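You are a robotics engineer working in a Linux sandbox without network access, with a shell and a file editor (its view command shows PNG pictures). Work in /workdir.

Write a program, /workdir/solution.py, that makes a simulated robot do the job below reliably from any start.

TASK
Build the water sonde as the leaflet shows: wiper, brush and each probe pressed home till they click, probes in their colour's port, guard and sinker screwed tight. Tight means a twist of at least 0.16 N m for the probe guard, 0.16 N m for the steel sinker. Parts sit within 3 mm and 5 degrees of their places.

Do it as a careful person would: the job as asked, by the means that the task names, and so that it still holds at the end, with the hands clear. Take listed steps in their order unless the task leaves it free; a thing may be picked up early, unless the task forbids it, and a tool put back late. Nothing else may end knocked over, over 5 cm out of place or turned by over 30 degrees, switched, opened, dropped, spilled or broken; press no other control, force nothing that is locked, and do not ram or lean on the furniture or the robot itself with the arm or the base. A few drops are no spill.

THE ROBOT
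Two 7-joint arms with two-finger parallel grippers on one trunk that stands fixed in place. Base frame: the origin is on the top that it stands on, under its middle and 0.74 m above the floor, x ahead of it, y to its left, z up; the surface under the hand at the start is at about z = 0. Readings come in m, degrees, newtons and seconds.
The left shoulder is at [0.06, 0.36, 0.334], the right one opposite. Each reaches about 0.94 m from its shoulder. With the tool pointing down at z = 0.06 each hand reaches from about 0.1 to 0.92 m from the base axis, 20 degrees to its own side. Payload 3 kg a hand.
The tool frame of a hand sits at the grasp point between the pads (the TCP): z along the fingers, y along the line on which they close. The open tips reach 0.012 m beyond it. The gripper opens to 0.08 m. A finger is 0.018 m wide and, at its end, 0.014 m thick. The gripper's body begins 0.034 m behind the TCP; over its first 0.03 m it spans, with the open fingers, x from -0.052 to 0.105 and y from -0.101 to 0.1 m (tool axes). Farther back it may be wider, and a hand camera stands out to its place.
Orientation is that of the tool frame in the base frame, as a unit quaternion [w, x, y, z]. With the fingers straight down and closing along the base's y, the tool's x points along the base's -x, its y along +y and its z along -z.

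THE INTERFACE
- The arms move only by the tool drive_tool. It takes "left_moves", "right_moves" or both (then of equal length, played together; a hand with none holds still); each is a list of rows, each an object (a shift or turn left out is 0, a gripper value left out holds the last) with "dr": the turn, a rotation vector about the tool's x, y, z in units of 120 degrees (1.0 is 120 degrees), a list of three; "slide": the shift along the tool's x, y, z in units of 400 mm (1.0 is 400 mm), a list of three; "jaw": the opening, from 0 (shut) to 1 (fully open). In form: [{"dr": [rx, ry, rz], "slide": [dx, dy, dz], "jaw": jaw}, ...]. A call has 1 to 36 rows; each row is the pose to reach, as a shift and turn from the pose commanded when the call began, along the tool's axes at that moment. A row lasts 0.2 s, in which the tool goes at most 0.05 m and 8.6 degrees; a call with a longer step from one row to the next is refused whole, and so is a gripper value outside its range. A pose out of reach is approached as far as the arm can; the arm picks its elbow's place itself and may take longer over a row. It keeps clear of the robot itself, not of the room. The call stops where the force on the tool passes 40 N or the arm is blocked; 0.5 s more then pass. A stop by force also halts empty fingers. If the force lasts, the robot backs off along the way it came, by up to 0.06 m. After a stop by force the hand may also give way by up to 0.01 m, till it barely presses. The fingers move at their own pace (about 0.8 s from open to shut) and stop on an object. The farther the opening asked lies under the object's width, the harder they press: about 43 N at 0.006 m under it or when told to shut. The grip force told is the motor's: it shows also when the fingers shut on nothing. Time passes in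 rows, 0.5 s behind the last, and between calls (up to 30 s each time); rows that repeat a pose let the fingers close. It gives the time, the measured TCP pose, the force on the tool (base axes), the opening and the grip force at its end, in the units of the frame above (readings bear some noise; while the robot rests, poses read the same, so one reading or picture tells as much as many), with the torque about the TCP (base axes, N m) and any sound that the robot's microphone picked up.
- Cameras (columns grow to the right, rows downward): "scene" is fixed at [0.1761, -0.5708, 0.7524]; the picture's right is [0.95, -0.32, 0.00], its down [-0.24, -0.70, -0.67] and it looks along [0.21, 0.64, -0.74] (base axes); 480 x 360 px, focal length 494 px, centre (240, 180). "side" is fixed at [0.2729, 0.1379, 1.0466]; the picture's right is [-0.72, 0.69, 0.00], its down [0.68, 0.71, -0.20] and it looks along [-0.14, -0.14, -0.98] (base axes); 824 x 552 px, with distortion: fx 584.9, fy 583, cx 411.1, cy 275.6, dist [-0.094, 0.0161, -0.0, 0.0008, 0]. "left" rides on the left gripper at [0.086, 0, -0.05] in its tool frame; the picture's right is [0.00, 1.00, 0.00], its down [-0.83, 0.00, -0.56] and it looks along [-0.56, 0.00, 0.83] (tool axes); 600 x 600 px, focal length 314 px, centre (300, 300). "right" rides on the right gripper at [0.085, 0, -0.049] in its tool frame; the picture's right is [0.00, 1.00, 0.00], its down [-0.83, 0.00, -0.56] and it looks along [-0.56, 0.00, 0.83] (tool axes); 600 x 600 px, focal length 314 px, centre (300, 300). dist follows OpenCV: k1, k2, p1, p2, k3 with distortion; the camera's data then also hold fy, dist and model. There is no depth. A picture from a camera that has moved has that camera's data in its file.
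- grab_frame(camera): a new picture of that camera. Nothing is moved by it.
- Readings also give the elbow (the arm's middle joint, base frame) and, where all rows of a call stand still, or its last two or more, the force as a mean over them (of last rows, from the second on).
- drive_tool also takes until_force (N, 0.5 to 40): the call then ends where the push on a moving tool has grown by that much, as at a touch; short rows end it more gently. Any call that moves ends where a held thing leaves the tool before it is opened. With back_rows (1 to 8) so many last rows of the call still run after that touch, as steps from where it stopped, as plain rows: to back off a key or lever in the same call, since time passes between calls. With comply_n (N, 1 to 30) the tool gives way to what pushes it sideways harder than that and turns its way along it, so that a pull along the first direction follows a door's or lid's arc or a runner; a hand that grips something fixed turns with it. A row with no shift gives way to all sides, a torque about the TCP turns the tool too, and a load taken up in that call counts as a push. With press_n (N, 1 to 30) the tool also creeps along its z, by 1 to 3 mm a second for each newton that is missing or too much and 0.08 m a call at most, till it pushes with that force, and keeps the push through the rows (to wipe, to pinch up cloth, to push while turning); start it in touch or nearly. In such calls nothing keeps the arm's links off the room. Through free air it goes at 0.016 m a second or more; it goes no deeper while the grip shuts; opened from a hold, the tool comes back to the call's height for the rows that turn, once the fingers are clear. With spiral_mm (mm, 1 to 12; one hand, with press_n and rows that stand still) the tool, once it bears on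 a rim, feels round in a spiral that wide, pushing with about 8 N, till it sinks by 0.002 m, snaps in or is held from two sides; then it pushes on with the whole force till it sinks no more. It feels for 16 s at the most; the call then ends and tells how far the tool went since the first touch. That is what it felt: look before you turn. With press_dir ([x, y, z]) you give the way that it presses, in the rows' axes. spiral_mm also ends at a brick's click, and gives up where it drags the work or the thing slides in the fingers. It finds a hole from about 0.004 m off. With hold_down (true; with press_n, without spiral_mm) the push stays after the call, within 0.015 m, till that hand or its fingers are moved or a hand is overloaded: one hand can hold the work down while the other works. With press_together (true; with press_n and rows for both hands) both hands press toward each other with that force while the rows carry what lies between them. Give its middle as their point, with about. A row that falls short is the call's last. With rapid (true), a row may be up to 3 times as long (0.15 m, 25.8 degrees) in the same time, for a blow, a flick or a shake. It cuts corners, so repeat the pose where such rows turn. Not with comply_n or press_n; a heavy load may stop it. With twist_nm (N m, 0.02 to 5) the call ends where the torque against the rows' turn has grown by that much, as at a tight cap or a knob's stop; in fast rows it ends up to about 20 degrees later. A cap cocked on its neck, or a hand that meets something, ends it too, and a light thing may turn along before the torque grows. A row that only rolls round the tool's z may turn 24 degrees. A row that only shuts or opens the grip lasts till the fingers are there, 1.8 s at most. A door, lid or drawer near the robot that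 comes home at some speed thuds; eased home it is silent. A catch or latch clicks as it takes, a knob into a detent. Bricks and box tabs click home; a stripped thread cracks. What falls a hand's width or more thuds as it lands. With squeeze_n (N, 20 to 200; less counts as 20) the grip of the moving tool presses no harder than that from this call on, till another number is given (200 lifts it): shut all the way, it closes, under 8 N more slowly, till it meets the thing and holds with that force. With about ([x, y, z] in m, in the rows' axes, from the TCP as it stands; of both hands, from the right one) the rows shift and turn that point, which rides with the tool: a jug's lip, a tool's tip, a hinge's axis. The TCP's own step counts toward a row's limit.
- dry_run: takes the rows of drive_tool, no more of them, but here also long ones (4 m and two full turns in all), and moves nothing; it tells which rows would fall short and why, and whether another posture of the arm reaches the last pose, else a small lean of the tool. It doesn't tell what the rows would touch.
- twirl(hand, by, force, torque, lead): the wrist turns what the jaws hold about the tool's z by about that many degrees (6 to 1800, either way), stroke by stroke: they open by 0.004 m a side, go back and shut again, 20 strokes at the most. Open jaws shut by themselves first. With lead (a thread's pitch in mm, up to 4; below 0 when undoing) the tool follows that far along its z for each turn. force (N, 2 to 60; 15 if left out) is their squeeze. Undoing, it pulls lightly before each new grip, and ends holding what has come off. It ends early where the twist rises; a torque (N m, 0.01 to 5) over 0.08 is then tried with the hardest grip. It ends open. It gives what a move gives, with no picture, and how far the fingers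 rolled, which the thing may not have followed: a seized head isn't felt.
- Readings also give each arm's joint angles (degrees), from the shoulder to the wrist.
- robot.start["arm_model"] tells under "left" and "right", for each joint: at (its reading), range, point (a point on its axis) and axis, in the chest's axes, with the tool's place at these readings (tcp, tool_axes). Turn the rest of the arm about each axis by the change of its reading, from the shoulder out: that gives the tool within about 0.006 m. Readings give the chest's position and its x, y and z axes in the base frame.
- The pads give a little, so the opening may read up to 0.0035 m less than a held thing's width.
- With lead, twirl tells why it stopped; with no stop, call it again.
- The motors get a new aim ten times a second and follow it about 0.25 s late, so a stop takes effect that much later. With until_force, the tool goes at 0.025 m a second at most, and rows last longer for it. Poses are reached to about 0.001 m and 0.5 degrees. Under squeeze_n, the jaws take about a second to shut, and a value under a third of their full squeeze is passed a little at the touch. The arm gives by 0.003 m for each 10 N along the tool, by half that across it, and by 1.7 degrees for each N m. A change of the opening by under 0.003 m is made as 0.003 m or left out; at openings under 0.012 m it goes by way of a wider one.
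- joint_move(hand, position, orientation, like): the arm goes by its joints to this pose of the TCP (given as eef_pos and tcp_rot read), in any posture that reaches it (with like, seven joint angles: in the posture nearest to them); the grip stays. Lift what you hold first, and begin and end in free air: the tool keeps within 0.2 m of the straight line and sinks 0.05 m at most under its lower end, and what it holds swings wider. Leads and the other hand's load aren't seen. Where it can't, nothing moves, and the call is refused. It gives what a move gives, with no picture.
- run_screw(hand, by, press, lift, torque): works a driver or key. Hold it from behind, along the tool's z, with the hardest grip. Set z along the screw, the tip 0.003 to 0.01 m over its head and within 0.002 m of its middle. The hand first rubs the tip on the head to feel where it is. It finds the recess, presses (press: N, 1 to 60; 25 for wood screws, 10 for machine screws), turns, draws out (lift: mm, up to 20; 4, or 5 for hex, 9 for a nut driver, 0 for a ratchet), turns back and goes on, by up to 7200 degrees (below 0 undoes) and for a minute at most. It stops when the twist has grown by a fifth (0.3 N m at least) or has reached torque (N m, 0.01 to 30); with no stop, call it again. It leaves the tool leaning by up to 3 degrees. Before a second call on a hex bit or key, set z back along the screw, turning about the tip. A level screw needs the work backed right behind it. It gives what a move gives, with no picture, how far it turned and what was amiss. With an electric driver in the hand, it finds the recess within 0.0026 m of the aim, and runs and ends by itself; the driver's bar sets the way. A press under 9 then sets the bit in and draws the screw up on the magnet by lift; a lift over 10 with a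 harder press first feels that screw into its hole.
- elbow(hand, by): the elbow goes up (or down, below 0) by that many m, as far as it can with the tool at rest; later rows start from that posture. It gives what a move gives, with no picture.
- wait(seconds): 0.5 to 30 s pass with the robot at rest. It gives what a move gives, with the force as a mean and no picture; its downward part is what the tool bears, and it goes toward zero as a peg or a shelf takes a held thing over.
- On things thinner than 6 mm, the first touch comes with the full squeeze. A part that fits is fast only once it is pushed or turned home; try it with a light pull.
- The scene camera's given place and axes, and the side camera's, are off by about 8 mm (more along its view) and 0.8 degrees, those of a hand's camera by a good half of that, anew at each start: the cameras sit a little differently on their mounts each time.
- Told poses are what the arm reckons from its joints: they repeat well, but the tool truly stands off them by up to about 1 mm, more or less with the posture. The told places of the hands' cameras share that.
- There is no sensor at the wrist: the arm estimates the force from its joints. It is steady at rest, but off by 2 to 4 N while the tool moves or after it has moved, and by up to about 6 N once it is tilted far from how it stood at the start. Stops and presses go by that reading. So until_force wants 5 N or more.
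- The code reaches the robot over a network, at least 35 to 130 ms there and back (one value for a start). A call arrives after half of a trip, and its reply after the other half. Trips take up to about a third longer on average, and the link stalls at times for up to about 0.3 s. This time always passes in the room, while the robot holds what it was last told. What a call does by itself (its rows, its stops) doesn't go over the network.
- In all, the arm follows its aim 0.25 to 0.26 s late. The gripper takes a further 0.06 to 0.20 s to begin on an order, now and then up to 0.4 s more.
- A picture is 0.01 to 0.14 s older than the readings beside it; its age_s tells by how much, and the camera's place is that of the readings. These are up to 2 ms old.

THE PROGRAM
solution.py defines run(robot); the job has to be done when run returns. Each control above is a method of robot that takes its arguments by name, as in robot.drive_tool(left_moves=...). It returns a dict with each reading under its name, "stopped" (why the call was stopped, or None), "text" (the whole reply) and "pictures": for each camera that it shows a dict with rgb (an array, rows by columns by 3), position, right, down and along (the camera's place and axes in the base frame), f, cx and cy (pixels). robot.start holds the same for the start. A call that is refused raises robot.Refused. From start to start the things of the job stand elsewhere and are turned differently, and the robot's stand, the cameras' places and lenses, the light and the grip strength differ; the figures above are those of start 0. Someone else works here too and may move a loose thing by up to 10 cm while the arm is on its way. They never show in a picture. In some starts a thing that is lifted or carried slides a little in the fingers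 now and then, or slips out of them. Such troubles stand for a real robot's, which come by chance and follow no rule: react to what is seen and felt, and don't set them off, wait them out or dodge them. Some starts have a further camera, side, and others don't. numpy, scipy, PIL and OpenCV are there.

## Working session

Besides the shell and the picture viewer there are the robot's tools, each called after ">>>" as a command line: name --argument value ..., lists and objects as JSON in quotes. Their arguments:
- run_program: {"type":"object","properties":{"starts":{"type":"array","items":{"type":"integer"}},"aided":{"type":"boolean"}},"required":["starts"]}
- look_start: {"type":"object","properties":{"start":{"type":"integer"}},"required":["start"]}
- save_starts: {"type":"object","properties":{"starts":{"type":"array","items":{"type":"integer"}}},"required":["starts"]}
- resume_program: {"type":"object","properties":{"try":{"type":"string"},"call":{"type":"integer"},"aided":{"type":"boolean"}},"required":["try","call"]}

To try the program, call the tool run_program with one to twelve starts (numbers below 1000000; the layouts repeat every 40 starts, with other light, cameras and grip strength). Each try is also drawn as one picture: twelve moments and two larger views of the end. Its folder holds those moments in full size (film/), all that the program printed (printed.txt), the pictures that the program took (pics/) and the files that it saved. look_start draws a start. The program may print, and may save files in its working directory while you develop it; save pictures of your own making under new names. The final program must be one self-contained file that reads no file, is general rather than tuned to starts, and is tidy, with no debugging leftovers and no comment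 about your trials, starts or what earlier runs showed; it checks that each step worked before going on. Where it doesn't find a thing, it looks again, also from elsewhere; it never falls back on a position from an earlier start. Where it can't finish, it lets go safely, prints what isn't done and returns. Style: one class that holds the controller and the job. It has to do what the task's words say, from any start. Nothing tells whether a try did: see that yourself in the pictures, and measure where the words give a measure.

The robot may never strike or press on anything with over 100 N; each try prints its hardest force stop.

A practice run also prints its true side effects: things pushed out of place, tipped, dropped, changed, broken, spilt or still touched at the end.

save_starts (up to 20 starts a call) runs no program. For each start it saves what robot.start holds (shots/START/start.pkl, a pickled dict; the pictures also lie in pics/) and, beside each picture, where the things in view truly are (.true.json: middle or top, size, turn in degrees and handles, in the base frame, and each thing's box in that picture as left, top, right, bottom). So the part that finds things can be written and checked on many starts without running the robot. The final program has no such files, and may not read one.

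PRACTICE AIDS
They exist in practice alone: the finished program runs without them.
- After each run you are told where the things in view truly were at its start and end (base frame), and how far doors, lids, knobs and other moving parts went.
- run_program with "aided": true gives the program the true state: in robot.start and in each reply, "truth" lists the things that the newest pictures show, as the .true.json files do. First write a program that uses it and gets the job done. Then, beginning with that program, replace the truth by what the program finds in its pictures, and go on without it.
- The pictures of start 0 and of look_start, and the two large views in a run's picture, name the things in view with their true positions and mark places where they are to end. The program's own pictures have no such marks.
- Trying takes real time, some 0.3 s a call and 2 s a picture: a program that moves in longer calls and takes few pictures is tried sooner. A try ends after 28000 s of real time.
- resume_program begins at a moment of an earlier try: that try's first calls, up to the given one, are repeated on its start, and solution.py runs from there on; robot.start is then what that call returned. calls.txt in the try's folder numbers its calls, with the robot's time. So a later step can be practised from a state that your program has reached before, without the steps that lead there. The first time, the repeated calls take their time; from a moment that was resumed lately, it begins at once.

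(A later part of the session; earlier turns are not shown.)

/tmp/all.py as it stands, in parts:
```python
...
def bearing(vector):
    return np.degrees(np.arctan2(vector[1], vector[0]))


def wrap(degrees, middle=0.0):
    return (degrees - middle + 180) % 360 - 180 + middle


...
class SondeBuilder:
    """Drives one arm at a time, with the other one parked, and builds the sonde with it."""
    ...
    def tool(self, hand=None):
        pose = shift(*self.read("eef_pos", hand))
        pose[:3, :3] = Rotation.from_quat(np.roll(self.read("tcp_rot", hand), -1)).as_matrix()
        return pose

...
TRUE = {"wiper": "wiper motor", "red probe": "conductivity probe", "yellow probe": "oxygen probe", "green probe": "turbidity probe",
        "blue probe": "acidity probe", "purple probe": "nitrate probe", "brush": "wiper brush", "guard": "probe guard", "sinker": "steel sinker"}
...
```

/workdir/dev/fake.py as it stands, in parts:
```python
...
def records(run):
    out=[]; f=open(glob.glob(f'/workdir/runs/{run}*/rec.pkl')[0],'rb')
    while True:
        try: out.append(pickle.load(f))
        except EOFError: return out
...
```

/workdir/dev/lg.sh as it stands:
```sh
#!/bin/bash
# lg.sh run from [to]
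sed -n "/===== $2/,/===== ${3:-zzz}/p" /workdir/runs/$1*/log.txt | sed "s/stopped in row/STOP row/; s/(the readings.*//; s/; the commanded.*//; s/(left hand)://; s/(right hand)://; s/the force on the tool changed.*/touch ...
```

>>> run_program --starts '[260,261,262,263,265,266,267,268,270,271,272,274]' --aided true

```text
start 260: the program ran to its end; ended at 584 s after 332 calls; force stops 0; side effects: none; picture: runs/048_start260/film.png
truly, at the start (base frame, m): wiper motor middle [0.241, 0.125, 0.052], turned -126.0 degrees; acidity probe middle [0.311, 0.137, 0.047], turned -126.0 degrees; conductivity probe middle [0.3, 0.206, 0.047], turned -126.0 degrees; oxygen probe middle [0.282, 0.096, 0.047], turned -126.0 degrees; turbidity probe middle [0.271, 0.166, 0.047], turned -126.0 degrees; nitrate probe middle [0.34, 0.177, 0.047], turned -126.0 degrees; wiper brush middle [0.397, -0.261, 0.008], turned -26.0 degrees; probe guard middle [0.571, -0.336, 0.043], turned 142.0 degrees; steel sinker middle [0.292, -0.229, 0.011], turned 87.0 degrees; leaflet middle [0.561, 0.007, 0.133], turned -83.0 degrees
truly, at the end (base frame, m): wiper motor middle [0.29, -0.099, 0.135], turned 80.0 degrees; acidity probe middle [0.26, -0.1, 0.13], turned -22.0 degrees; conductivity probe middle [0.281, -0.128, 0.13], turned -77.0 degrees; oxygen probe middle [0.314, -0.117, 0.13], turned -30.0 degrees; turbidity probe middle [0.313, -0.084, 0.13], turned 132.0 degrees; nitrate probe middle [0.281, -0.072, 0.13], turned -16.0 degrees; wiper brush middle [0.29, -0.099, 0.176], turned 90.0 degrees; probe guard middle [0.29, -0.1, 0.161], turned -22.0 degrees; steel sinker middle [0.29, -0.1, 0.225], turned -131.0 degrees; leaflet middle [0.604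, 0.64, 0.133], turned -90.0 degrees
The sonde is built.
time 584.1

start 261: the program ran to its end; ended at 765 s after 436 calls; force stops 0; side effects: none; picture: runs/048_start261/film.png
truly, at the start (base frame, m): wiper motor middle [0.285, 0.148, 0.052], turned -79.0 degrees; acidity probe middle [0.324, 0.206, 0.047], turned -79.0 degrees; conductivity probe middle [0.265, 0.246, 0.047], turned -79.0 degrees; oxygen probe middle [0.334, 0.157, 0.047], turned -79.0 degrees; turbidity probe middle [0.275, 0.197, 0.047], turned -79.0 degrees; nitrate probe middle [0.314, 0.255, 0.047], turned -79.0 degrees; wiper brush middle [0.434, 0.142, 0.008], turned 25.0 degrees; probe guard middle [0.435, -0.071, 0.043], turned 21.0 degrees; steel sinker middle [0.456, -0.208, 0.011], turned 104.0 degrees; leaflet middle [0.611, 0.02, 0.133], turned -90.0 degrees; extraction cartridge middle [0.295, 0.441, 0.047], turned -90.0 degrees; extraction cartridge middle [0.295, 0.487, 0.047], turned -90.0 degrees; bleed knob middle [0.39, 0.46, 0.01], turned -90.0 degrees; extraction cartridge middle [0.295, 0.533, 0.047], turned -90.0 degrees; vacuum gauge middle [0.4, 0.55, 0.017], turned -90.0 degrees; flow valve middle [0.245, 0.441, 0.025], turned -90.0 degrees
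truly, at the end (base frame, m): wiper motor middle [0.29, 0.0, 0.135], turned -170.0 degrees; acidity probe middle [0.261, 0.0, 0.13], turned -25.0 degrees; conductivity probe middle [0.281, -0.028, 0.13], turned -160.0 degrees; oxygen probe middle [0.314, -0.017, 0.13], turned -64.0 degrees; turbidity probe middle [0.313, 0.017, 0.13], turned -42.0 degrees; nitrate probe middle [0.281, 0.027, 0.13], turned 144.0 degrees; wiper brush middle [0.29, 0.0, 0.176], turned 90.0 degrees; probe guard middle [0.29, 0.0, 0.161], turned 3.0 degrees; steel sinker middle [0.29, 0.0, 0.225], turned 140.0 degrees; leaflet middle [0.604, 0.74, 0.133], turned -90.0 degrees
Trouble with the yellow probe: it slipped out of the fingers
Trouble with the brush: it slipped out of the fingers
Trouble with the brush: it slipped out of the fingers
The sonde is built.
time 764.9

start 262: the program ran to its end; ended at 631 s after 379 calls; force stops 0; side effects: none; picture: runs/048_start262/film.png
truly, at the start (base frame, m): wiper motor middle [0.377, 0.077, 0.052], turned -93.0 degrees; acidity probe middle [0.429, 0.124, 0.047], turned -93.0 degrees; conductivity probe middle [0.382, 0.177, 0.047], turned -93.0 degrees; oxygen probe middle [0.426, 0.074, 0.047], turned -93.0 degrees; turbidity probe middle [0.379, 0.127, 0.047], turned -93.0 degrees; nitrate probe middle [0.432, 0.174, 0.047], turned -93.0 degrees; wiper brush middle [0.208, -0.013, 0.008], turned 107.0 degrees; probe guard middle [0.394, -0.123, 0.043], turned -1.0 degrees; steel sinker middle [0.231, -0.128, 0.011], turned 1.0 degrees; leaflet middle [0.604, -0.038, 0.133], turned -91.0 degrees; probe block middle [0.404, 0.126, 0.011], turned -93.0 degrees
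truly, at the end (base frame, m): wiper motor middle [0.29, 0.0, 0.135], turned 94.0 degrees; acidity probe middle [0.26, 0.001, 0.13], turned 158.0 degrees; conductivity probe middle [0.281, -0.027, 0.13], turned 14.0 degrees; oxygen probe middle [0.315, -0.017, 0.13], turned 156.0 degrees; turbidity probe middle [0.314, 0.017, 0.13], turned -40.0 degrees; nitrate probe middle [0.281, 0.028, 0.13], turned 14.0 degrees; wiper brush middle [0.29, 0.0, 0.176], turned -90.0 degrees; probe guard middle [0.29, 0.0, 0.161], turned 82.0 degrees; steel sinker middle [0.29, 0.0, 0.225], turned -140.0 degrees
The sonde is built.
time 630.9

start 263: the program ran to its end; ended at 866 s after 480 calls; force stops 1, the hardest at 40 N; side effects: none; picture: runs/048_start263/film.png
truly, at the start (base frame, m): wiper motor middle [0.252, 0.1, 0.052], turned -69.0 degrees; acidity probe middle [0.281, 0.164, 0.047], turned -69.0 degrees; conductivity probe middle [0.216, 0.193, 0.047], turned -69.0 degrees; oxygen probe middle [0.298, 0.117, 0.047], turned -69.0 degrees; turbidity probe middle [0.234, 0.146, 0.047], turned -69.0 degrees; nitrate probe middle [0.263, 0.211, 0.047], turned -69.0 degrees; wiper brush middle [0.352, -0.053, 0.008], turned 61.0 degrees; probe guard middle [0.111, -0.169, 0.043], turned 135.0 degrees; steel sinker middle [0.361, -0.181, 0.011], turned 40.0 degrees; leaflet middle [0.549, 0.018, 0.133], turned -92.0 degrees; bleed knob middle [0.34, 0.41, 0.01], turned -90.0 degrees; extraction cartridge middle [0.245, 0.391, 0.047], turned -90.0 degrees; vacuum gauge middle [0.35, 0.5, 0.017], turned -90.0 degrees
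truly, at the end (base frame, m): wiper motor middle [0.24, -0.05, 0.135], turned 122.0 degrees; acidity probe middle [0.211, -0.05, 0.13], turned -3.0 degrees; conductivity probe middle [0.231, -0.079, 0.13], turned -145.0 degrees; oxygen probe middle [0.263, -0.067, 0.13], turned -27.0 degrees; turbidity probe middle [0.263, -0.033, 0.13], turned -77.0 degrees; nitrate probe middle [0.231, -0.023, 0.13], turned -8.0 degrees; wiper brush middle [0.239, -0.05, 0.176], turned 90.0 degrees; probe guard middle [0.24, -0.05, 0.161], turned -26.0 degrees; steel sinker middle [0.24, -0.05, 0.225], turned 148.0 degrees
Trouble with the red probe: it slipped out of the fingers
Trouble with the green probe: it slipped out of the fingers
Trouble with the guard: a pose is out of reach
The sonde is built.
time 866.2

start 265: the program ran to its end; ended at 655 s after 379 calls; force stops 0; side effects: none; picture: runs/048_start265/film.png
truly, at the start (base frame, m): wiper motor middle [0.227, 0.093, 0.052], turned -89.0 degrees; acidity probe middle [0.275, 0.144, 0.047], turned -89.0 degrees; conductivity probe middle [0.224, 0.193, 0.047], turned -89.0 degrees; oxygen probe middle [0.276, 0.094, 0.047], turned -89.0 degrees; turbidity probe middle [0.225, 0.143, 0.047], turned -89.0 degrees; nitrate probe middle [0.274, 0.194, 0.047], turned -89.0 degrees; wiper brush middle [0.364, -0.272, 0.008], turned 126.0 degrees; probe guard middle [0.182, -0.124, 0.043], turned -1.0 degrees; steel sinker middle [0.424, 0.028, 0.011], turned -122.0 degrees; leaflet middle [0.597, -0.08, 0.133], turned -87.0 degrees; bleed knob middle [0.39, 0.36, 0.01], turned -90.0 degrees; vacuum gauge middle [0.4, 0.45, 0.017], turned -90.0 degrees; extraction cartridge middle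 [0.295, 0.341, 0.047], turned -90.0 degrees; extraction cartridge middle [0.295, 0.387, 0.047], turned -90.0 degrees; extraction cartridge middle [0.295, 0.433, 0.047], turned -90.0 degrees; flow valve middle [0.245, 0.341, 0.025], turned -90.0 degrees
truly, at the end (base frame, m): wiper motor middle [0.29, -0.1, 0.135], turned -178.0 degrees; acidity probe middle [0.262, -0.1, 0.13], turned -16.0 degrees; conductivity probe middle [0.281, -0.128, 0.13], turned -151.0 degrees; oxygen probe middle [0.313, -0.117, 0.13], turned 148.0 degrees; turbidity probe middle [0.313, -0.083, 0.13], turned -35.0 degrees; nitrate probe middle [0.281, -0.073, 0.13], turned -13.0 degrees; wiper brush middle [0.29, -0.1, 0.176], turned -90.0 degrees; probe guard middle [0.29, -0.1, 0.161], turned -153.0 degrees; steel sinker middle [0.29, -0.1, 0.225], turned 85.0 degrees
Trouble with the guard: it slipped out of the fingers
The sonde is built.
time 654.5

start 266: the program ran to its end; ended at 604 s after 342 calls; force stops 0; side effects: none; picture: runs/048_start266/film.png
truly, at the start (base frame, m): wiper motor middle [0.184, 0.095, 0.052], turned -84.0 degrees; acidity probe middle [0.229, 0.149, 0.047], turned -84.0 degrees; conductivity probe middle [0.175, 0.194, 0.047], turned -84.0 degrees; oxygen probe middle [0.234, 0.1, 0.047], turned -84.0 degrees; turbidity probe middle [0.18, 0.144, 0.047], turned -84.0 degrees; nitrate probe middle [0.224, 0.199, 0.047], turned -84.0 degrees; wiper brush middle [0.453, 0.176, 0.008], turned 37.0 degrees; probe guard middle [0.188, -0.02, 0.043], turned -1.0 degrees; steel sinker middle [0.196, -0.226, 0.011], turned 65.0 degrees; leaflet middle [0.515, -0.113, 0.133], turned -94.0 degrees; extraction cartridge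 middle [0.295, 0.441, 0.047], turned -90.0 degrees; bleed knob middle [0.39, 0.46, 0.01], turned -90.0 degrees; extraction cartridge middle [0.295, 0.487, 0.047], turned -90.0 degrees; flow valve middle [0.245, 0.441, 0.025], turned -90.0 degrees; vacuum gauge middle [0.4, 0.55, 0.017], turned -90.0 degrees; extraction cartridge middle [0.295, 0.533, 0.047], turned -90.0 degrees
truly, at the end (base frame, m): wiper motor middle [0.29, 0.0, 0.135], turned -29.0 degrees; acidity probe middle [0.261, 0.0, 0.13], turned -11.0 degrees; conductivity probe middle [0.281, -0.028, 0.13], turned -146.0 degrees; oxygen probe middle [0.313, -0.017, 0.13], turned -11.0 degrees; turbidity probe middle [0.313, 0.017, 0.13], turned -74.0 degrees; nitrate probe middle [0.281, 0.027, 0.13], turned 27.0 degrees; wiper brush middle [0.289, 0.001, 0.176], turned -90.0 degrees; probe guard middle [0.29, 0.0, 0.161], turned 48.0 degrees; steel sinker middle [0.29, 0.0, 0.225], turned 169.0 degrees; leaflet middle [0.515, -0.113, 0.133], turned -94.0 degrees
The sonde is built.
time 603.6

start 267: the program ran to its end; ended at 634 s after 353 calls; force stops 1, the hardest at 42 N; side effects: none; picture: runs/048_start267/film.png
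truly, at the start (base frame, m): wiper motor middle [0.162, 0.091, 0.052], turned -71.0 degrees; acidity probe middle [0.193, 0.155, 0.047], turned -71.0 degrees; conductivity probe middle [0.129, 0.186, 0.047], turned -71.0 degrees; oxygen probe middle [0.209, 0.108, 0.047], turned -71.0 degrees; turbidity probe middle [0.146, 0.139, 0.047], turned -71.0 degrees; nitrate probe middle [0.177, 0.202, 0.047], turned -71.0 degrees; wiper brush middle [0.268, -0.197, 0.008], turned -61.0 degrees; probe guard middle [0.428, -0.189, 0.043], turned -13.0 degrees; steel sinker middle [0.356, -0.345, 0.011], turned -132.0 degrees; leaflet middle [0.61, 0.007, 0.133], turned -89.0 degrees; bleed knob middle [0.39, 0.46, 0.01], turned -90.0 degrees; extraction cartridge middle [0.295, 0.441, 0.047], turned -90.0 degrees
truly, at the end (base frame, m): wiper motor middle [0.29, 0.0, 0.135], turned -26.0 degrees; acidity probe middle [0.261, 0.0, 0.13], turned 164.0 degrees; conductivity probe middle [0.281, -0.028, 0.13], turned -151.0 degrees; oxygen probe middle [0.314, -0.017, 0.13], turned 165.0 degrees; turbidity probe middle [0.313, 0.016, 0.13], turned -44.0 degrees; nitrate probe middle [0.281, 0.028, 0.13], turned -99.0 degrees; wiper brush middle [0.29, 0.0, 0.176], turned 90.0 degrees; probe guard middle [0.29, 0.0, 0.161], turned -88.0 degrees; steel sinker middle [0.29, 0.0, 0.225], turned 16.0 degrees
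Trouble with the guard: the fingers missed it
The sonde is built.
time 634.1

start 268: the program ran to its end; ended at 535 s after 315 calls; force stops 1, the hardest at 40 N; side effects: none; picture: runs/048_start268/film.png
truly, at the start (base frame, m): wiper motor middle [0.159, 0.217, 0.052], turned -127.0 degrees; acidity probe middle [0.229, 0.227, 0.047], turned -127.0 degrees; conductivity probe middle [0.219, 0.297, 0.047], turned -127.0 degrees; oxygen probe middle [0.198, 0.187, 0.047], turned -127.0 degrees; turbidity probe middle [0.189, 0.257, 0.047], turned -127.0 degrees; nitrate probe middle [0.259, 0.266, 0.047], turned -127.0 degrees; wiper brush middle [0.455, -0.288, 0.008], turned 87.0 degrees; probe guard middle [0.376, -0.124, 0.043], turned -69.0 degrees; steel sinker middle [0.137, -0.178, 0.011], turned 67.0 degrees; leaflet middle [0.604, 0.018, 0.133], turned -91.0 degrees; bleed knob middle [0.39, 0.46, 0.01], turned -90.0 degrees; vacuum gauge middle [0.4, 0.55, 0.017], turned -90.0 degrees; extraction cartridge middle [0.295, 0.441, 0.047], turned -90.0 degrees; extraction cartridge middle [0.295, 0.487, 0.047], turned -90.0 degrees; flow valve middle [0.245, 0.441, 0.025], turned -90.0 degrees; flow valve middle [0.245, 0.487, 0.025], turned -90.0 degrees
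truly, at the end (base frame, m): wiper motor middle [0.29, 0.0, 0.135], turned -100.0 degrees; acidity probe middle [0.261, 0.0, 0.13], turned 12.0 degrees; conductivity probe middle [0.281, -0.027, 0.13], turned -62.0 degrees; oxygen probe middle [0.313, -0.017, 0.13], turned -54.0 degrees; turbidity probe middle [0.314, 0.017, 0.13], turned -50.0 degrees; nitrate probe middle [0.281, 0.027, 0.13], turned -174.0 degrees; wiper brush middle [0.29, 0.0, 0.176], turned 90.0 degrees; probe guard middle [0.29, 0.0, 0.161], turned 70.0 degrees; steel sinker middle [0.29, 0.0, 0.225], turned 56.0 degrees
The sonde is built.
time 535.4

start 270: the program ran to its end; ended at 649 s after 391 calls; force stops 0; side effects: none; picture: runs/048_start270/film.png
truly, at the start (base frame, m): wiper motor middle [0.19, 0.165, 0.052], turned -113.0 degrees; acidity probe middle [0.256, 0.191, 0.047], turned -113.0 degrees; conductivity probe middle [0.229, 0.257, 0.047], turned -113.0 degrees; oxygen probe middle [0.236, 0.145, 0.047], turned -113.0 degrees; turbidity probe middle [0.209, 0.211, 0.047], turned -113.0 degrees; nitrate probe middle [0.275, 0.238, 0.047], turned -113.0 degrees; wiper brush middle [0.302, -0.155, 0.008], turned 18.0 degrees; probe guard middle [0.405, 0.152, 0.043], turned 68.0 degrees; steel sinker middle [0.182, -0.283, 0.011], turned -18.0 degrees; bleed knob middle [0.39, 0.46, 0.01], turned -90.0 degrees; extraction cartridge middle [0.295, 0.441, 0.047], turned -90.0 degrees; extraction cartridge middle [0.295, 0.487, 0.047], turned -90.0 degrees; vacuum gauge middle [0.4, 0.55, 0.017], turned -90.0 degrees; flow valve middle [0.245, 0.441, 0.025], turned -90.0 degrees; extraction cartridge middle [0.295, 0.533, 0.047], turned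 -90.0 degrees; leaflet middle [0.612, 0.012, 0.133], turned -89.0 degrees
truly, at the end (base frame, m): wiper motor middle [0.291, 0.0, 0.135], turned -155.0 degrees; acidity probe middle [0.261, 0.0, 0.13], turned -161.0 degrees; conductivity probe middle [0.281, -0.028, 0.13], turned -146.0 degrees; oxygen probe middle [0.314, -0.017, 0.13], turned -10.0 degrees; turbidity probe middle [0.314, 0.017, 0.13], turned 138.0 degrees; nitrate probe middle [0.281, 0.027, 0.13], turned -4.0 degrees; wiper brush middle [0.292, -0.001, 0.176], turned -90.0 degrees; probe guard middle [0.29, 0.0, 0.161], turned 49.0 degrees; steel sinker middle [0.29, 0.0, 0.225], turned -31.0 degrees
Trouble with the guard: it slipped out of the fingers
Trouble with the guard: the fingers missed it
The sonde is built.
time 649.3

start 271: the program ran to its end; ended at 604 s after 349 calls; force stops 0; side effects: none; picture: runs/048_start271/film.png
truly, at the start (base frame, m): wiper motor middle [0.236, 0.126, 0.052], turned -91.0 degrees; acidity probe middle [0.287, 0.175, 0.047], turned -91.0 degrees; conductivity probe middle [0.237, 0.226, 0.047], turned -91.0 degrees; oxygen probe middle [0.286, 0.125, 0.047], turned -91.0 degrees; turbidity probe middle [0.237, 0.176, 0.047], turned -91.0 degrees; nitrate probe middle [0.287, 0.225, 0.047], turned -91.0 degrees; wiper brush middle [0.307, -0.119, 0.008], turned 176.0 degrees; probe guard middle [0.337, -0.351, 0.043], turned -104.0 degrees; steel sinker middle [0.155, -0.14, 0.011], turned 174.0 degrees; leaflet middle [0.591, -0.041, 0.133], turned -87.0 degrees; extraction cartridge middle [0.295, 0.441, 0.047], turned -90.0 degrees; bleed knob middle [0.39, 0.46, 0.01], turned -90.0 degrees; extraction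 cartridge middle [0.295, 0.487, 0.047], turned -90.0 degrees; probe block middle [0.262, 0.175, 0.011], turned -91.0 degrees; flow valve middle [0.245, 0.441, 0.025], turned -90.0 degrees; vacuum gauge middle [0.4, 0.55, 0.017], turned -90.0 degrees
truly, at the end (base frame, m): wiper motor middle [0.29, -0.001, 0.135], turned -118.0 degrees; acidity probe middle [0.261, 0.0, 0.13], turned 162.0 degrees; conductivity probe middle [0.281, -0.028, 0.13], turned -153.0 degrees; oxygen probe middle [0.313, -0.017, 0.13], turned -18.0 degrees; turbidity probe middle [0.314, 0.017, 0.13], turned 144.0 degrees; nitrate probe middle [0.281, 0.027, 0.13], turned -13.0 degrees; wiper brush middle [0.291, -0.001, 0.176], turned 89.0 degrees; probe guard middle [0.29, 0.0, 0.161], turned 93.0 degrees; steel sinker middle [0.29, 0.0, 0.225], turned 138.0 degrees
Trouble with the guard: it slipped out of the fingers
The sonde is built.
time 603.7

start 272: the program ran to its end; ended at 553 s after 314 calls; force stops 0; side effects: none; picture: runs/048_start272/film.png
truly, at the start (base frame, m): wiper motor middle [0.203, 0.107, 0.052], turned -87.0 degrees; acidity probe middle [0.25, 0.16, 0.047], turned -87.0 degrees; conductivity probe middle [0.197, 0.207, 0.047], turned -87.0 degrees; oxygen probe middle [0.253, 0.11, 0.047], turned -87.0 degrees; turbidity probe middle [0.2, 0.157, 0.047], turned -87.0 degrees; nitrate probe middle [0.247, 0.21, 0.047], turned -87.0 degrees; wiper brush middle [0.345, 0.248, 0.008], turned -163.0 degrees; probe guard middle [0.406, 0.013, 0.043], turned 7.0 degrees; steel sinker middle [0.358, -0.231, 0.011], turned -78.0 degrees; leaflet middle [0.589, -0.092, 0.133], turned -93.0 degrees; bleed knob middle [0.39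, 0.46, 0.01], turned -90.0 degrees; vacuum gauge middle [0.4, 0.55, 0.017], turned -90.0 degrees; extraction cartridge middle [0.295, 0.441, 0.047], turned -90.0 degrees; extraction cartridge middle [0.295, 0.487, 0.047], turned -90.0 degrees; extraction cartridge middle [0.295, 0.533, 0.047], turned -90.0 degrees; extraction cartridge middle [0.295, 0.579, 0.047], turned -90.0 degrees
truly, at the end (base frame, m): wiper motor middle [0.29, 0.0, 0.135], turned 113.0 degrees; acidity probe middle [0.261, 0.0, 0.13], turned 166.0 degrees; conductivity probe middle [0.281, -0.028, 0.13], turned -150.0 degrees; oxygen probe middle [0.313, -0.017, 0.13], turned 167.0 degrees; turbidity probe middle [0.313, 0.017, 0.13], turned 129.0 degrees; nitrate probe middle [0.281, 0.028, 0.13], turned 22.0 degrees; wiper brush middle [0.29, 0.0, 0.176], turned 90.0 degrees; probe guard middle [0.29, 0.0, 0.161], turned 51.0 degrees; steel sinker middle [0.29, 0.0, 0.225], turned -86.0 degrees
The sonde is built.
time 552.9

start 274: the program ran to its end; ended at 592 s after 354 calls; force stops 1, the hardest at 40 N; side effects: none; picture: runs/048_start274/film.png
truly, at the start (base frame, m): wiper motor middle [0.228, 0.147, 0.052], turned -67.0 degrees; acidity probe middle [0.255, 0.213, 0.047], turned -67.0 degrees; conductivity probe middle [0.189, 0.24, 0.047], turned -67.0 degrees; oxygen probe middle [0.274, 0.167, 0.047], turned -67.0 degrees; turbidity probe middle [0.208, 0.194, 0.047], turned -67.0 degrees; nitrate probe middle [0.235, 0.259, 0.047], turned -67.0 degrees; wiper brush middle [0.357, -0.264, 0.008], turned -75.0 degrees; probe guard middle [0.411, 0.096, 0.043], turned 169.0 degrees; steel sinker middle [0.267, -0.165, 0.011],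 turned -50.0 degrees; leaflet middle [0.604, 0.0, 0.133], turned -90.0 degrees; bleed knob middle [0.39, 0.46, 0.01], turned -90.0 degrees
truly, at the end (base frame, m): wiper motor middle [0.29, 0.0, 0.135], turned -84.0 degrees; acidity probe middle [0.261, 0.0, 0.13], turned -3.0 degrees; conductivity probe middle [0.281, -0.028, 0.13], turned -145.0 degrees; oxygen probe middle [0.314, -0.017, 0.13], turned -40.0 degrees; turbidity probe middle [0.314, 0.018, 0.13], turned 123.0 degrees; nitrate probe middle [0.281, 0.028, 0.13], turned -125.0 degrees; wiper brush middle [0.29, 0.001, 0.176], turned 89.0 degrees; probe guard middle [0.29, 0.0, 0.161], turned 78.0 degrees; steel sinker middle [0.29, 0.0, 0.225], turned 168.0 degrees
The sonde is built.
time 591.7
```

```bash
cd /workdir; tail -15 /tmp/sv044.txt | cut -c1-200; cat > dev/fin.py <<'EOF'
from fake import *
# final truth of each run: worst tilt, worst offset from the ideal place, twist stops
INV={v:k for k,v in TRUE.items()}
for d in sorted(glob.glob(f'/workdir/runs/{sys.argv[1]}*')):
    run=d.split('/')[-1]; rec=records(run); T={}; tw=[]
    for name,kw,r in rec:
        if isinstance(r,str): continue
        for t in r.get('truth') or []: T[t['name']]=t
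        if 'twist_nm' in kw and r.get('stopped'):
            h='left' if 'left_moves' in kw else 'right'; tw.append(round(abs(r[h+'_wrist_torque'][2]),2))
    print(run,'tilts',[T[v]['tilt'] for v in TRUE.values() if v in T],'twists',tw)
EOF
/tmp/py fin.py 048; /tmp/py sl.py 048 | cut -c1-170
```

```text
044_start215  wi0.9 re0.9 ye1.7 gr1.1 bl1.7 pu1.5 br2.3 gu1.7 si2.1
044_start216  wi1.5 re2.2 ye1.5 gr1.3 bl1.0 pu2.4 br1.4 gu2.3 si2.1
044_start217  wi0.9 re0.8 ye1.2 gr1.7 bl0.8 pu1.5 br0.9 gu1.2 si0.7
044_start218  wi2.0 re1.8 ye1.0 gr1.7 bl1.0 pu1.7 br0.8 gu1.1 si0.7
044_start219  wi1.2 re1.2 ye0.5 gr0.9 bl1.1 pu0.8 br2.5 gu1.2 si0.8
Traceback (most recent call last):
  File "/workdir/dev/sv.py", line 7, in <module>
    N=int(re.findall(r'\d+',S[0])[-1]); b=restored(S[0]); run=d.split('/')[-1]; rec=records(run); fake.LOG=open('/dev/null','w'); V=[]
                                                                                    ~~~~~~~^^^^^
  File "/workdir/dev/fake.py", line 6, in records
    out=[]; f=open(glob.glob(f'/workdir/runs/{run}*/rec.pkl')[0],'rb')
                   ~~~~~~~~~~~~~~~~~~~~~~~~~~~~~~~~~~~~~~~~~~^^^
IndexError: list index out of range
048_start260 tilts [1, 0, 1, 2, 1, 1, 1, 0, 0] twists [0.23, 0.1, 0.2, 0.31]
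048_start261 tilts [0, 1, 1, 0, 0, 1, 0, 0, 0] twists [0.23, 0.27, 0.11, 0.21, 0.36]
048_start262 tilts [0, 1, 3, 0, 1, 0, 0, 0, 0] twists [0.29, 0.35, 0.15, 0.2]
048_start263 tilts [1, 2, 0, 1, 0, 1, 1, 0, 0] twists [0.09, 0.28, 0.42, 0.28, 0.36]
048_start265 tilts [0, 0, 0, 1, 1, 0, 0, 0, 0] twists [0.11, 0.25, 0.16, 0.0, 0.0]
048_start266 tilts [1, 1, 0, 0, 0, 0, 1, 0, 0] twists [0.27, 0.08, 0.08, 0.01, 0.05]
048_start267 tilts [0, 0, 2, 1, 0, 0, 0, 0, 0] twists [0.24, 0.13, 0.07, 0.09]
048_start268 tilts [0, 1, 1, 0, 1, 0, 0, 0, 0] twists [0.09, 0.04, 0.05, 0.21]
048_start270 tilts [1, 1, 1, 0, 0, 2, 1, 0, 0] twists [0.08, 0.19, 0.0, 0.18, 0.3]
048_start271 tilts [1, 0, 1, 1, 0, 1, 1, 0, 0] twists [0.34, 0.1, 0.01, 0.24, 0.43]
048_start272 tilts [0, 1, 0, 0, 0, 1, 0, 0, 0] twists [0.28, 0.08, 0.01, 0.21]
048_start274 tilts [1, 0, 0, 1, 0, 0, 1, 0, 0] twists [0.04, 0.06, 0.07, 0.16, 0.03, 0.07]
048_start260

048_start261
   #91 yellow probe d2 dt1.4 z0.07>0.12 d[-6  7 48] gap0.0 at[0.327, 0.16, 0.049] tilt15 
   #191 brush d16 dt3.3 z0.07>0.21 d[-10   1 190] gap0.0 at[0.437, 0.142, 0.008] tilt3 thud
   #219 brush d16 dt3.8 z0.06>0.20 d[-59  59 178] gap0.0 at[0.372, 0.189, 0.022] tilt79 thud
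048_start262

048_start263
   #78 red probe d2 dt1.1 z0.07>0.12 d[-1 -1 50] gap0.0 at[0.216, 0.193, 0.047] tilt0 
   #139 green probe d22 dt6.5 z0.12>0.23 d[ 15   6 179] gap0.0 at[0.296, -0.005, 0.035] tilt65 thud
   #329 guard d9 dt3.5 z0.13>0.45 d[-2 -2  0] gap0.0125 at[0.229, -0.144, 0.413] tilt92 
048_start265
   #242 guard d11 dt3.9 z0.09>0.45 d[-2 -1  2] gap0.031 at[0.169, 0.038, 0.449] tilt86 
   #276 guard d5['until_force'] dt9.9 z0.33>0.31 d[1 0 3] gap0.031 at[0.29, -0.102, 0.255] tilt0 
   #338 sinker d22 dt6.9 z0.07>0.27 d[-3  0  0] gap0.041 at[0.321, -0.09, 0.26] tilt2 
048_start266
   #263 brush d13['twist_nm'] dt3.2 z0.22>0.22 d[-1 -2 -1] gap0.0311 at[0.289, 0.001, 0.176] tilt1 
048_start267

048_start268

048_start270
   #206 guard d22 dt4.1 z0.09>0.19 d[-137   19  112] gap0.0 at[0.445, 0.083, 0.055] tilt124 thud
   #303 brush d13['twist_nm'] dt3.2 z0.22>0.22 d[ 3  2 -1] gap0.031 at[0.292, -0.001, 0.176] tilt1 
   #308 brush d13['twist_nm'] dt3.1 z0.22>0.22 d[ 3  1 -1] gap0.031 at[0.292, -0.001, 0.176] tilt1 
   #313 brush d13['twist_nm'] dt3.5 z0.22>0.22 d[ 3  1 -1] gap0.0312 at[0.292, -0.001, 0.176] tilt1 
   #318 brush d8['twist_nm'] dt3.1 z0.22>0.21 d[ 2  4 -1] gap0.031 at[0.292, -0.001, 0.176] tilt1 
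   #319 brush d28['twist_nm'] dt9.0 z0.21>0.21 d[ 2 -3  0] gap0.0312 at[0.292, -0.001, 0.176] tilt1 
048_start271
   #225 guard d2 dt1.1 z0.12>0.17 d[-5  8 50] gap0.0 at[0.241, -0.138, 0.066] tilt0 
   #258 guard d4['until_force'] dt10.5 z0.33>0.31 d[-1  0  5] gap0.0309 at[0.29, 0.002, 0.254] tilt0 
   #269 brush d13['twist_nm'] dt3.6 z0.22>0.22 d[ 1  3 -1] gap0.0312 at[0.291, -0.001, 0.176] tilt1 
   #284 brush d8['twist_nm'] dt2.1 z0.21>0.21 d[ 0  3 -1] gap0.0312 at[0.291, -0.001, 0.176] tilt1 
   #307 sinker d14 dt5.1 z0.07>0.27 d[0 0 4] gap0.0408 at[0.289, -0.002, 0.259] tilt0 
048_start272

048_start274
```

```bash
cd /workdir; W=160 dev/lg.sh 048_start267 guard sinker | head -42
```

```text
===== guard after call 186
  #187 t333.5 l 5  p[0.2910 -0.0010 0.4499] F[-1 -1 -2] Tz-0.07 g0.0219 q[49 -24 7 126 3 78 -35]
  #188 t336.0 l JM  p[0.4132 0.6779 0.4676] F[-1 -0 -1] Tz0.01 g0.0219 q[33 -38 -56 115 -31 87 -2]
  #189 t336.8 r 1  p[0.4132 -0.6776 0.4503] F[1 2 4] Tz0.06 g0.0795 q[32 -38 -57 118 -31 84 -2]
  #190 t339.2 r JM  p[0.4662 -0.2713 0.4493] F[2 2 1] Tz0.17 g0.0795 q[14 -20 -1 120 -2 89 -11]
  #192 t341.1 r 6  p[0.4663 -0.2724 0.3310] F[1 2 1] Tz-0.06 g0.0795 q[14 -17 -1 136 -2 71 -11]
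  #195 t343.6 r 8  p[0.3906 -0.1074 0.3298] F[3 0 2] Tz0.14 g0.0795 q[24 -17 12 135 6 72 8]
find guard [193, 196] r0.72 err[0.6 -0.4 -0.9] yaw -95.3 true -13.0 tilt 90
note guard [ 0.4346 -0.1241  0.0421] err[0.6 -0.4 -0.9] yaw -95.3 true -13.0 tilt 90
find sinker [193, 196] r0.64 err[0.6 -0.0 0.0] yaw 0.0 true -132.0 tilt 0
note sinker [ 0.3566 -0.345   0.    ] err[0.6 -0.0 0.0] yaw 0.0 true -132.0 tilt 0
plan guard 0 None 0.0s
plan guard 3 right tilt 35 w 0.0315 skew 0 cost 5.2 0.6s
  #197 t347.0 r 3  p[0.3912 -0.1075 0.4499] F[4 3 -0] Tz-0.04 g0.0795 q[23 -20 11 120 6 89 8]
  #198 t349.4 r JM  p[0.4312 -0.2420 0.4502] F[2 4 3] Tz-0.01 g0.0795 q[-32 -38 20 143 65 92 68]
  #200 t352.5 r 10  p[0.4231 -0.2416 0.1920] F[3 1 2] Tz0.19 g0.0475 q[-31 -10 30 158 76 63 35]
hover guard #201 r0.62 d [-2.4  1.   0. ] err[-1.1 0.6 -0.9] yaw -94.7 true -13.0 tilt 90
  #202 t353.9 r 3  p[0.4234 -0.2405 0.0917] F[3 3 5] Tz0.14 g0.0475 q[-30 13 30 153 81 49 19]
  #203 t355.5 r 5 {uf: 8} p[0.4229 -0.2412 0.0722] F[3 4 5] Tz0.22 g0.0475 q[-32 18 32 152 81 46 17]
  #204 t357.7 r 8 {uf: 8} p[0.4218 -0.2408 0.0425] F[1 2 7] Tz0.05 g0.0475 q[-31 25 30 150 82 43 12]
  #205 t359.4 r 1  p[0.4220 -0.2407 0.0425] F[0 3 6] Tz0.07 g0.0313 q[-32 25 30 150 82 44 12]
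  #206 t360.4 r 2  p[0.4221 -0.2404 0.0923] F[4 1 1] Tz-0.04 g0.0313 q[-32 13 32 154 80 49 20]
  #207 t363.1 r 9  p[0.4305 -0.2411 0.4511] F[1 4 1] Tz-0.09 g0.0313 q[-33 -38 20 143 65 93 68]
  #208 t368.8 r JM  p[0.3906 -0.2001 0.4505] F[2 1 -0] Tz-0.07 g0.0313 q[4 -20 7 122 25 105 -139]
  #210 t371.6 r 10  p[0.3910 -0.2011 0.1673] F[1 2 1] Tz0.10 g0.0313 q[6 0 9 145 27 64 -152]
  #211 t374.7 r 36 {uf: 6} p[0.3912 -0.2013 0.1183] F[3 1 3] Tz0.01 g0.0313 q[6 7 10 145 28 56 -155] STOP row 12  touch
  #212 t375.9 r 3 {press_n: 2} p[0.3913 -0.2012 0.1189] F[3 2 0] Tz0.03 g0.0313 q[6 7 10 145 28 56 -155]
note guard [ 0.3909 -0.2017  0.0009] err[-0.0 0.7 -0.6] yaw 149.9 true -29.0 tilt 1
  #213 t376.9 r 1  p[0.3913 -0.2012 0.1189] F[3 2 2] Tz0.02 g0.0393 q[6 7 10 145 28 56 -155]
  #214 t378.4 r 5  p[0.4131 -0.2142 0.2057] F[2 1 1] Tz-0.16 g0.0393 q[4 -2 8 140 24 70 -151]
  #216 t383.8 r 21  p[0.4300 -0.2829 0.3297] F[2 3 0] Tz0.02 g0.0793 q[-8 -25 19 142 6 72 -19]
  #219 t386.3 r 8  p[0.3520 -0.1199 0.3300] F[3 0 1] Tz-0.15 g0.0793 q[2 -29 33 141 17 74 -2]
find guard [217, 220] r0.74 err[0.5 -0.5 -0.5] yaw 0.0 true -29.0 tilt 0
note guard [ 0.3915 -0.2035  0.    ] err[0.5 -0.5 -0.5] yaw 0.0 true -29.0 tilt 0
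find sinker [217, 220] r0.66 err[0.3 -0.2 0.0] yaw 0.0 true -132.0 tilt 0
note sinker [ 0.3563 -0.3452  0.    ] err[0.3 -0.2 0.0] yaw 0.0 true -132.0 tilt 0
plan guard 0 right tilt 0 w 0.0315 skew 0 cost 1.5 1.2s
  #222 t390.9 r 9  p[0.3917 -0.2038 0.2681] F[-1 3 1] Tz0.08 g0.0473 q[-9 -32 35 155 22 55 23]
hover guard #223 r0.84 d [-0.3  0.6  0. ] err[0.2 0.1 -0.5] yaw 0.0 true -29.0 tilt 0
  #224 t392.5 r 3  p[0.3907 -0.2023 0.1684] F[3 2 0] Tz0.00 g0.0473 q[-12 -17 42 161 21 33 26]
  #225 t394.3 r 6 {uf: 8} p[0.3912 -0.2030 0.1474] F[2 3 1] Tz0.10 g0.0473 q[-14 -12 44 162 18 28 28]
  #226 t396.5 r 8 {uf: 8} p[0.3918 -0.2030 0.1177] F[1 4 3] Tz0.03 g0.0473 q[-19 -4 46 162 8 22 34]
```

```bash
cd /workdir; W=160 dev/lg.sh 048_start267 guard sinker | sed -n 43,60p; grep "twist_nm" runs/048_start274/log.txt | sed 's/p\[.*F\[/F[/; s/(the readings.*//' | cut -c1-220
```

```text
  #227 t397.7 r 1  p[0.3918 -0.2031 0.1177] F[1 4 3] Tz0.01 g0.0 q[-19 -4 46 162 8 21 34]
RECOVER
  #228 t398.7 r 1  p[0.3918 -0.2031 0.1177] F[1 4 3] Tz0.03 g0.012 q[-19 -4 46 162 8 21 34]
  #229 t399.9 r 3  p[0.3912 -0.2030 0.2179] F[2 1 -3] Tz-0.06 g0.012 q[-11 -26 39 159 23 45 23]
  #231 t403.0 r 9  p[0.4301 -0.2853 0.3296] F[2 2 -1] Tz0.08 g0.0796 q[-11 -26 22 142 7 72 -20]
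  #234 t405.5 r 8  p[0.3524 -0.1208 0.3304] F[1 1 2] Tz-0.04 g0.0796 q[-1 -30 35 141 18 75 -3]
find guard [232, 235] r0.81 err[1.2 -1.2 -0.5] yaw 0.0 true -29.0 tilt 0
note guard [ 0.4162 -0.1422  0.    ] err[1.2 -1.2 -0.5] yaw 0.0 true -29.0 tilt 0
  #237 t412.7 r 14  p[0.4251 -0.1976 0.2227] F[0 2 2] Tz0.01 g0.0796 q[6 -16 18 153 7 43 -81]
  #240 t417.6 r 20  p[0.4583 -0.1067 0.2230] F[1 3 2] Tz0.00 g0.0796 q[21 -4 11 141 1 42 -188]
  #243 t423.0 r 22  p[0.4203 -0.0976 0.2239] F[2 4 -1] Tz-0.03 g0.0796 q[15 -9 22 146 4 42 -32]
  #244 t427.4 r 19  p[0.3888 -0.0941 0.2225] F[2 1 0] Tz-0.02 g0.0796 q[0 -15 40 150 14 43 88]
find guard [238, 241, 245] r0.73 err[0.5 -0.6 -0.5] yaw 0.0 true -29.0 tilt 0
find guard [238, 241, 245] r0.22 err[14.2 -20.2 -23.9] yaw -59.8 true -29.0 tilt 0
find guard [238, 241, 245] r0.28 err[-2.2 16.2 -13.9] yaw 100.4 true -29.0 tilt 0
hover guard #238 r0.75 d [-0.9  0.8  0. ] err[0.3 -0.4 -0.5] yaw 0.0 true -29.0 tilt 0
held guard #238 r0.75 d [-0.4  0.2 -0.7] err[0.2 -0.6 -1.2] yaw 0.0 true -29.0 tilt 0
held guard #238 r0.22 d [ 3.5  1.1 -0.8] err[11.5 -22.3 -24.2] yaw -66.0 true -29.0 tilt 0
  #261 t422.1 l 13 {'twist_nm': 0.3} F[-1 5 2] Tz0.06 g0.031 q[52 -10 6 149 2 41 -183]
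  #266 t432.0 l 13 {'twist_nm': 0.3} F[-1 6 1] Tz0.11 g0.0312 q[51 -10 6 149 2 41 -183]
  #271 t441.1 l 13 {'twist_nm': 0.3} F[1 1 1] Tz0.04 g0.0312 q[36 -11 22 149 6 41 -39] stopped in row 7 (left hand): the torque grew by the amount asked; the commanded pose is now the measured one
  #276 t455.9 l 36 {'twist_nm': 0.3} F[-2 3 1] Tz0.08 g0.0314 q[37 -10 21 149 5 41 -49]
  #277 t457.6 l 6 {'twist_nm': 0.3} F[-1 3 1] Tz0.19 g0.0314 q[50 -10 7 149 2 40 -184]
  #282 t465.5 l 2 {'twist_nm': 0.3} F[2 2 0] Tz0.20 g0.031 q[26 -11 32 149 9 41 50]
  #283 t469.6 l 36 {'twist_nm': 0.3} F[0 1 -1] Tz-0.06 g0.031 q[33 -10 25 149 7 40 -12] stopped in row 17 (left hand): the torque grew by the amount asked; the commanded pose is now the measured one
  #288 t475.8 l 36 {'twist_nm': 0.3} F[1 -0 1] Tz-0.07 g0.0312 q[22 -12 36 149 10 41 86] stopped in row 3 (left hand): the torque grew by the amount asked; the commanded pose is now the measured one
  #324 t530.6 l 13 {'twist_nm': 0.3} F[-0 0 0] Tz0.16 g0.0411 q[75 -13 -18 148 -6 44 -3] stopped in row 5 (left hand): the torque grew by the amount asked; the commanded pose is now the measured one
  #329 t545.7 l 36 {'twist_nm': 0.3} F[-3 -0 -0] Tz0.12 g0.0413 q[78 -13 -21 148 -7 44 -48]
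  #330 t547.6 l 7 {'twist_nm': 0.3} F[-2 5 2] Tz0.10 g0.0413 q[98 -16 -42 148 -15 45 -180]
  #335 t557.7 l 12 {'twist_nm': 0.3} F[1 4 0] Tz0.33 g0.0414 q[96 -15 -39 148 -14 45 -181]
  #340 t567.8 l 12 {'twist_nm': 0.3} F[-6 6 3] Tz0.21 g0.041 q[94 -15 -38 148 -13 45 -181]
  #345 t576.3 l 4 {'twist_nm': 0.3} F[-3 0 0] Tz0.18 g0.0413 q[71 -12 -14 149 -4 43 8]
  #346 t581.9 l 36 {'twist_nm': 0.3} F[1 0 0] Tz-0.03 g0.041 q[81 -13 -24 148 -7 44 -76] stopped in row 23 (left hand): the torque grew by the amount asked; the commanded pose is now the measured one
  #351 t588.3 l 36 {'twist_nm': 0.3} F[1 1 0] Tz-0.07 g0.0414 q[60 -12 -3 148 -0 43 89] stopped in row 2 (left hand): the torque grew by the amount asked; the commanded pose is now the measured one
```

```bash
cd /workdir; grep -l crack runs/04*/log.txt; cat > dev/tw.py <<'EOF'
from fake import *
# rolled degrees per threaded part up to each twist stop, and the true turn of the part in the last stroke
for d in sorted(glob.glob(f'/workdir/runs/{sys.argv[1]}*')):
    if not glob.glob(d+'/rec.pkl'): continue
    run=d.split('/')[-1]; rec=records(run); prev=None; tot={}; out={}; T={}
    for name,kw,r in rec:
        if isinstance(r,str): continue
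        old=dict(T)
        for t in r.get('truth') or []: T[t['name']]=t
        if 'twist_nm' in kw:
            h='left' if 'left_moves' in kw else 'right'; b=SondeBuilder.__new__(SondeBuilder)
            b.reply=prev; A=b.tool(h); b.reply=r; B=b.tool(h); deg=kw[h+'_moves'][-1]['dr'][2]*120
            went=wrap(bearing((inv(A)@B)[:2,0]),deg/2); k='guard' if r[h+'_finger_gap']<0.036 else 'sinker'
            tot[k]=tot.get(k,0)+went
            if r['stopped']: out.setdefault(k,[]).append(f"{tot[k]:.0f}({went:.0f}/{wrap(old[TRUE[k]]['yaw']-T[TRUE[k]]['yaw']):.0f})")
        if name in('drive_tool','joint_move','elbow'): prev=r
    print(run,{k:' '.join(v) for k,v in out.items()})
EOF
/tmp/py tw.py 048; /tmp/py tw.py 044; /tmp/py tw.py 038
```

```text
048_start260 {'guard': '1077(21/20) 1079(1/-1)', 'sinker': '1088(38/38) 1094(5/3)'}
048_start261 {'guard': '1068(58/58) 1082(14/11)', 'sinker': '206(206/-153) 1063(53/53) 1076(13/13)'}
048_start262 {'guard': '1085(75/75) 1095(10/9)', 'sinker': '1095(3/0) 1100(5/2)'}
048_start263 {'guard': '19(19/18) 1089(79/79) 1094(5/5)', 'sinker': '1094(42/42) 1096(2/4)'}
048_start265 {'guard': '904(49/49) 1098(50/47) 1099(1/-1)', 'sinker': '1098(88/87) 1099(1/0)'}
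048_start266 {'guard': '1061(51/51) 1095(34/32) 1098(2/-2)', 'sinker': '1067(57/58) 1074(7/7)'}
048_start267 {'guard': '1095(85/85) 1102(7/7)', 'sinker': '1077(68/68) 1086(9/9)'}
048_start268 {'guard': '1089(80/80) 1094(5/6)', 'sinker': '1069(9/9) 1074(5/5)'}
048_start270 {'guard': '1098(87/86) 1100(2/-1)', 'sinker': '906(66/66) 1096(46/43) 1099(3/-1)'}
048_start271 {'guard': '1089(79/79) 1096(7/6)', 'sinker': '259(259/-101) 1087(7/7) 1090(4/4)'}
048_start272 {'guard': '1099(89/85) 1101(1/0)', 'sinker': '1051(41/41) 1070(19/19)'}
048_start274 {'guard': '690(131/131) 1074(65/64) 1081(6/5)', 'sinker': '97(97/97) 1097(87/83) 1097(1/-2)'}
044_start215 {}
044_start216 {'guard': '1085(75/74) 1093(8/8)', 'sinker': '1028(18/18) 1094(66/65) 1096(2/2)'}
044_start217 {'guard': '1074(64/62) 1079(5/5)', 'sinker': '1100(90/89) 1102(2/-3)'}
044_start218 {'guard': '1048(37/37) 1079(31/32) 1089(10/10)', 'sinker': '1102(3/4) 1103(2/-2)'}
044_start219 {'guard': '1083(73/69) 1085(2/-1)', 'sinker': '1089(7/9) 1091(2/1)'}
044_start224 {'guard': '1072(62/62) 1081(10/7)', 'sinker': '1065(55/55) 1078(13/12)'}
044_start229 {}
044_start233 {'guard': '1072(18/18) 1078(6/5)', 'sinker': '161(161/160) 1094(83/83) 1099(5/0)'}
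044_start235 {'guard': '1082(72/67) 1084(2/1)', 'sinker': '226(226/-134) 1005(245/-114) 1137(132/122) 1138(1/-2)'}
044_start237 {'guard': '1079(69/69) 1087(8/8)', 'sinker': '1099(89/81) 1107(8/8)'}
044_start246 {'guard': '1072(61/61) 1075(3/3)', 'sinker': '1118(108/103) 1120(2/-2)'}
038_start200 {'guard': '1085(75/75) 1089(4/4)', 'sinker': '1094(84/84) 1097(4/3)'}
038_start204 {}
038_start211 {'guard': '1097(86/84) 1098(1/0)', 'sinker': '1022(13/13) 1088(65/58) 1088(1/0)'}
038_start212 {'guard': '626(58/58) 1063(53/53) 1067(5/4)', 'sinker': '1053(9/9) 1063(9/9)'}
```

```bash
cd /workdir; tail -9 runs/048_start272/log.txt | sed 's/(the readings.*//' | cut -c1-200; ls runs/048_start272/state*; grep -n "twist\|Tz" dev/ex*.py | head
```

```text
  #306 t541.6 l 26 {'twist_nm': 0.3} p[0.2890 -0.0002 0.2299] F[0 -1 1] Tz0.01 g0.0418 q[46 -12 12 149 4 43 -123] stopped in row 12 (left hand): the torque grew by the amount asked; the commanded pose
  #307 t542.8 l 1  p[0.2891 -0.0002 0.2298] F[1 -0 1] Tz0.03 g0.0578 q[46 -12 12 149 4 43 -123]
  #308 t545.4 l 10  p[0.2895 0.0003 0.2297] F[2 0 -1] Tz0.05 g0.0578 q[20 -15 38 148 14 44 88]
  #309 t546.1 l 1  p[0.2913 -0.0001 0.2306] F[1 -0 -1] Tz-0.04 g0.0578 q[20 -15 38 148 13 44 88]
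  #310 t547.8 l 1  p[0.2904 0.0003 0.2306] F[0 0 -2] Tz0.00 g0.0416 q[20 -15 38 148 13 44 88]
  #311 t549.6 l 36 {'twist_nm': 0.3} p[0.2905 0.0002 0.2305] F[2 1 0] Tz-0.21 g0.0416 q[22 -14 36 148 12 44 70] stopped in row 6 (left hand): the torque grew by the amount asked; the commanded pose is
  #312 t550.6 l 1  p[0.2905 0.0002 0.2304] F[1 0 0] Tz0.07 g0.0576 q[22 -14 36 148 12 44 71]
  #313 t551.5 l 2  p[0.2906 0.0001 0.2807] F[-0 -1 0] Tz0.12 g0.0576 q[23 -20 34 145 14 53 69]
  #314 t552.9 l 4  p[0.2905 0.0001 0.4503] F[-0 -1 -0] Tz0.08 g0.0576 q[23 -28 28 126 13 80 68]
runs/048_start272/state_107.pkl
runs/048_start272/state_126.pkl
runs/048_start272/state_143.pkl
runs/048_start272/state_160.pkl
runs/048_start272/state_183.pkl
runs/048_start272/state_263.pkl
runs/048_start272/state_54.pkl
runs/048_start272/state_73.pkl
runs/048_start272/state_90.pkl
dev/ex10.py:4:        l=b.last; t=tr(b,name); print(tag,l['time'],'z',l[h+'_eef_pos'][2],'F',l[h+'_force'],'Tz',l[h+'_wrist_torque'][2],'q7',l[h+'_joint angles'][6],'gap',l[h+'_finger_gap'],l.get('heard') or '',(l['stopped'] or '')[:40],t and (t['yaw'],t['foot_top_z']))
dev/ex9.py:16:            roll(70,1.5,twist_nm=0.15); total+=70; st(f'r{total}'); tru()
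```

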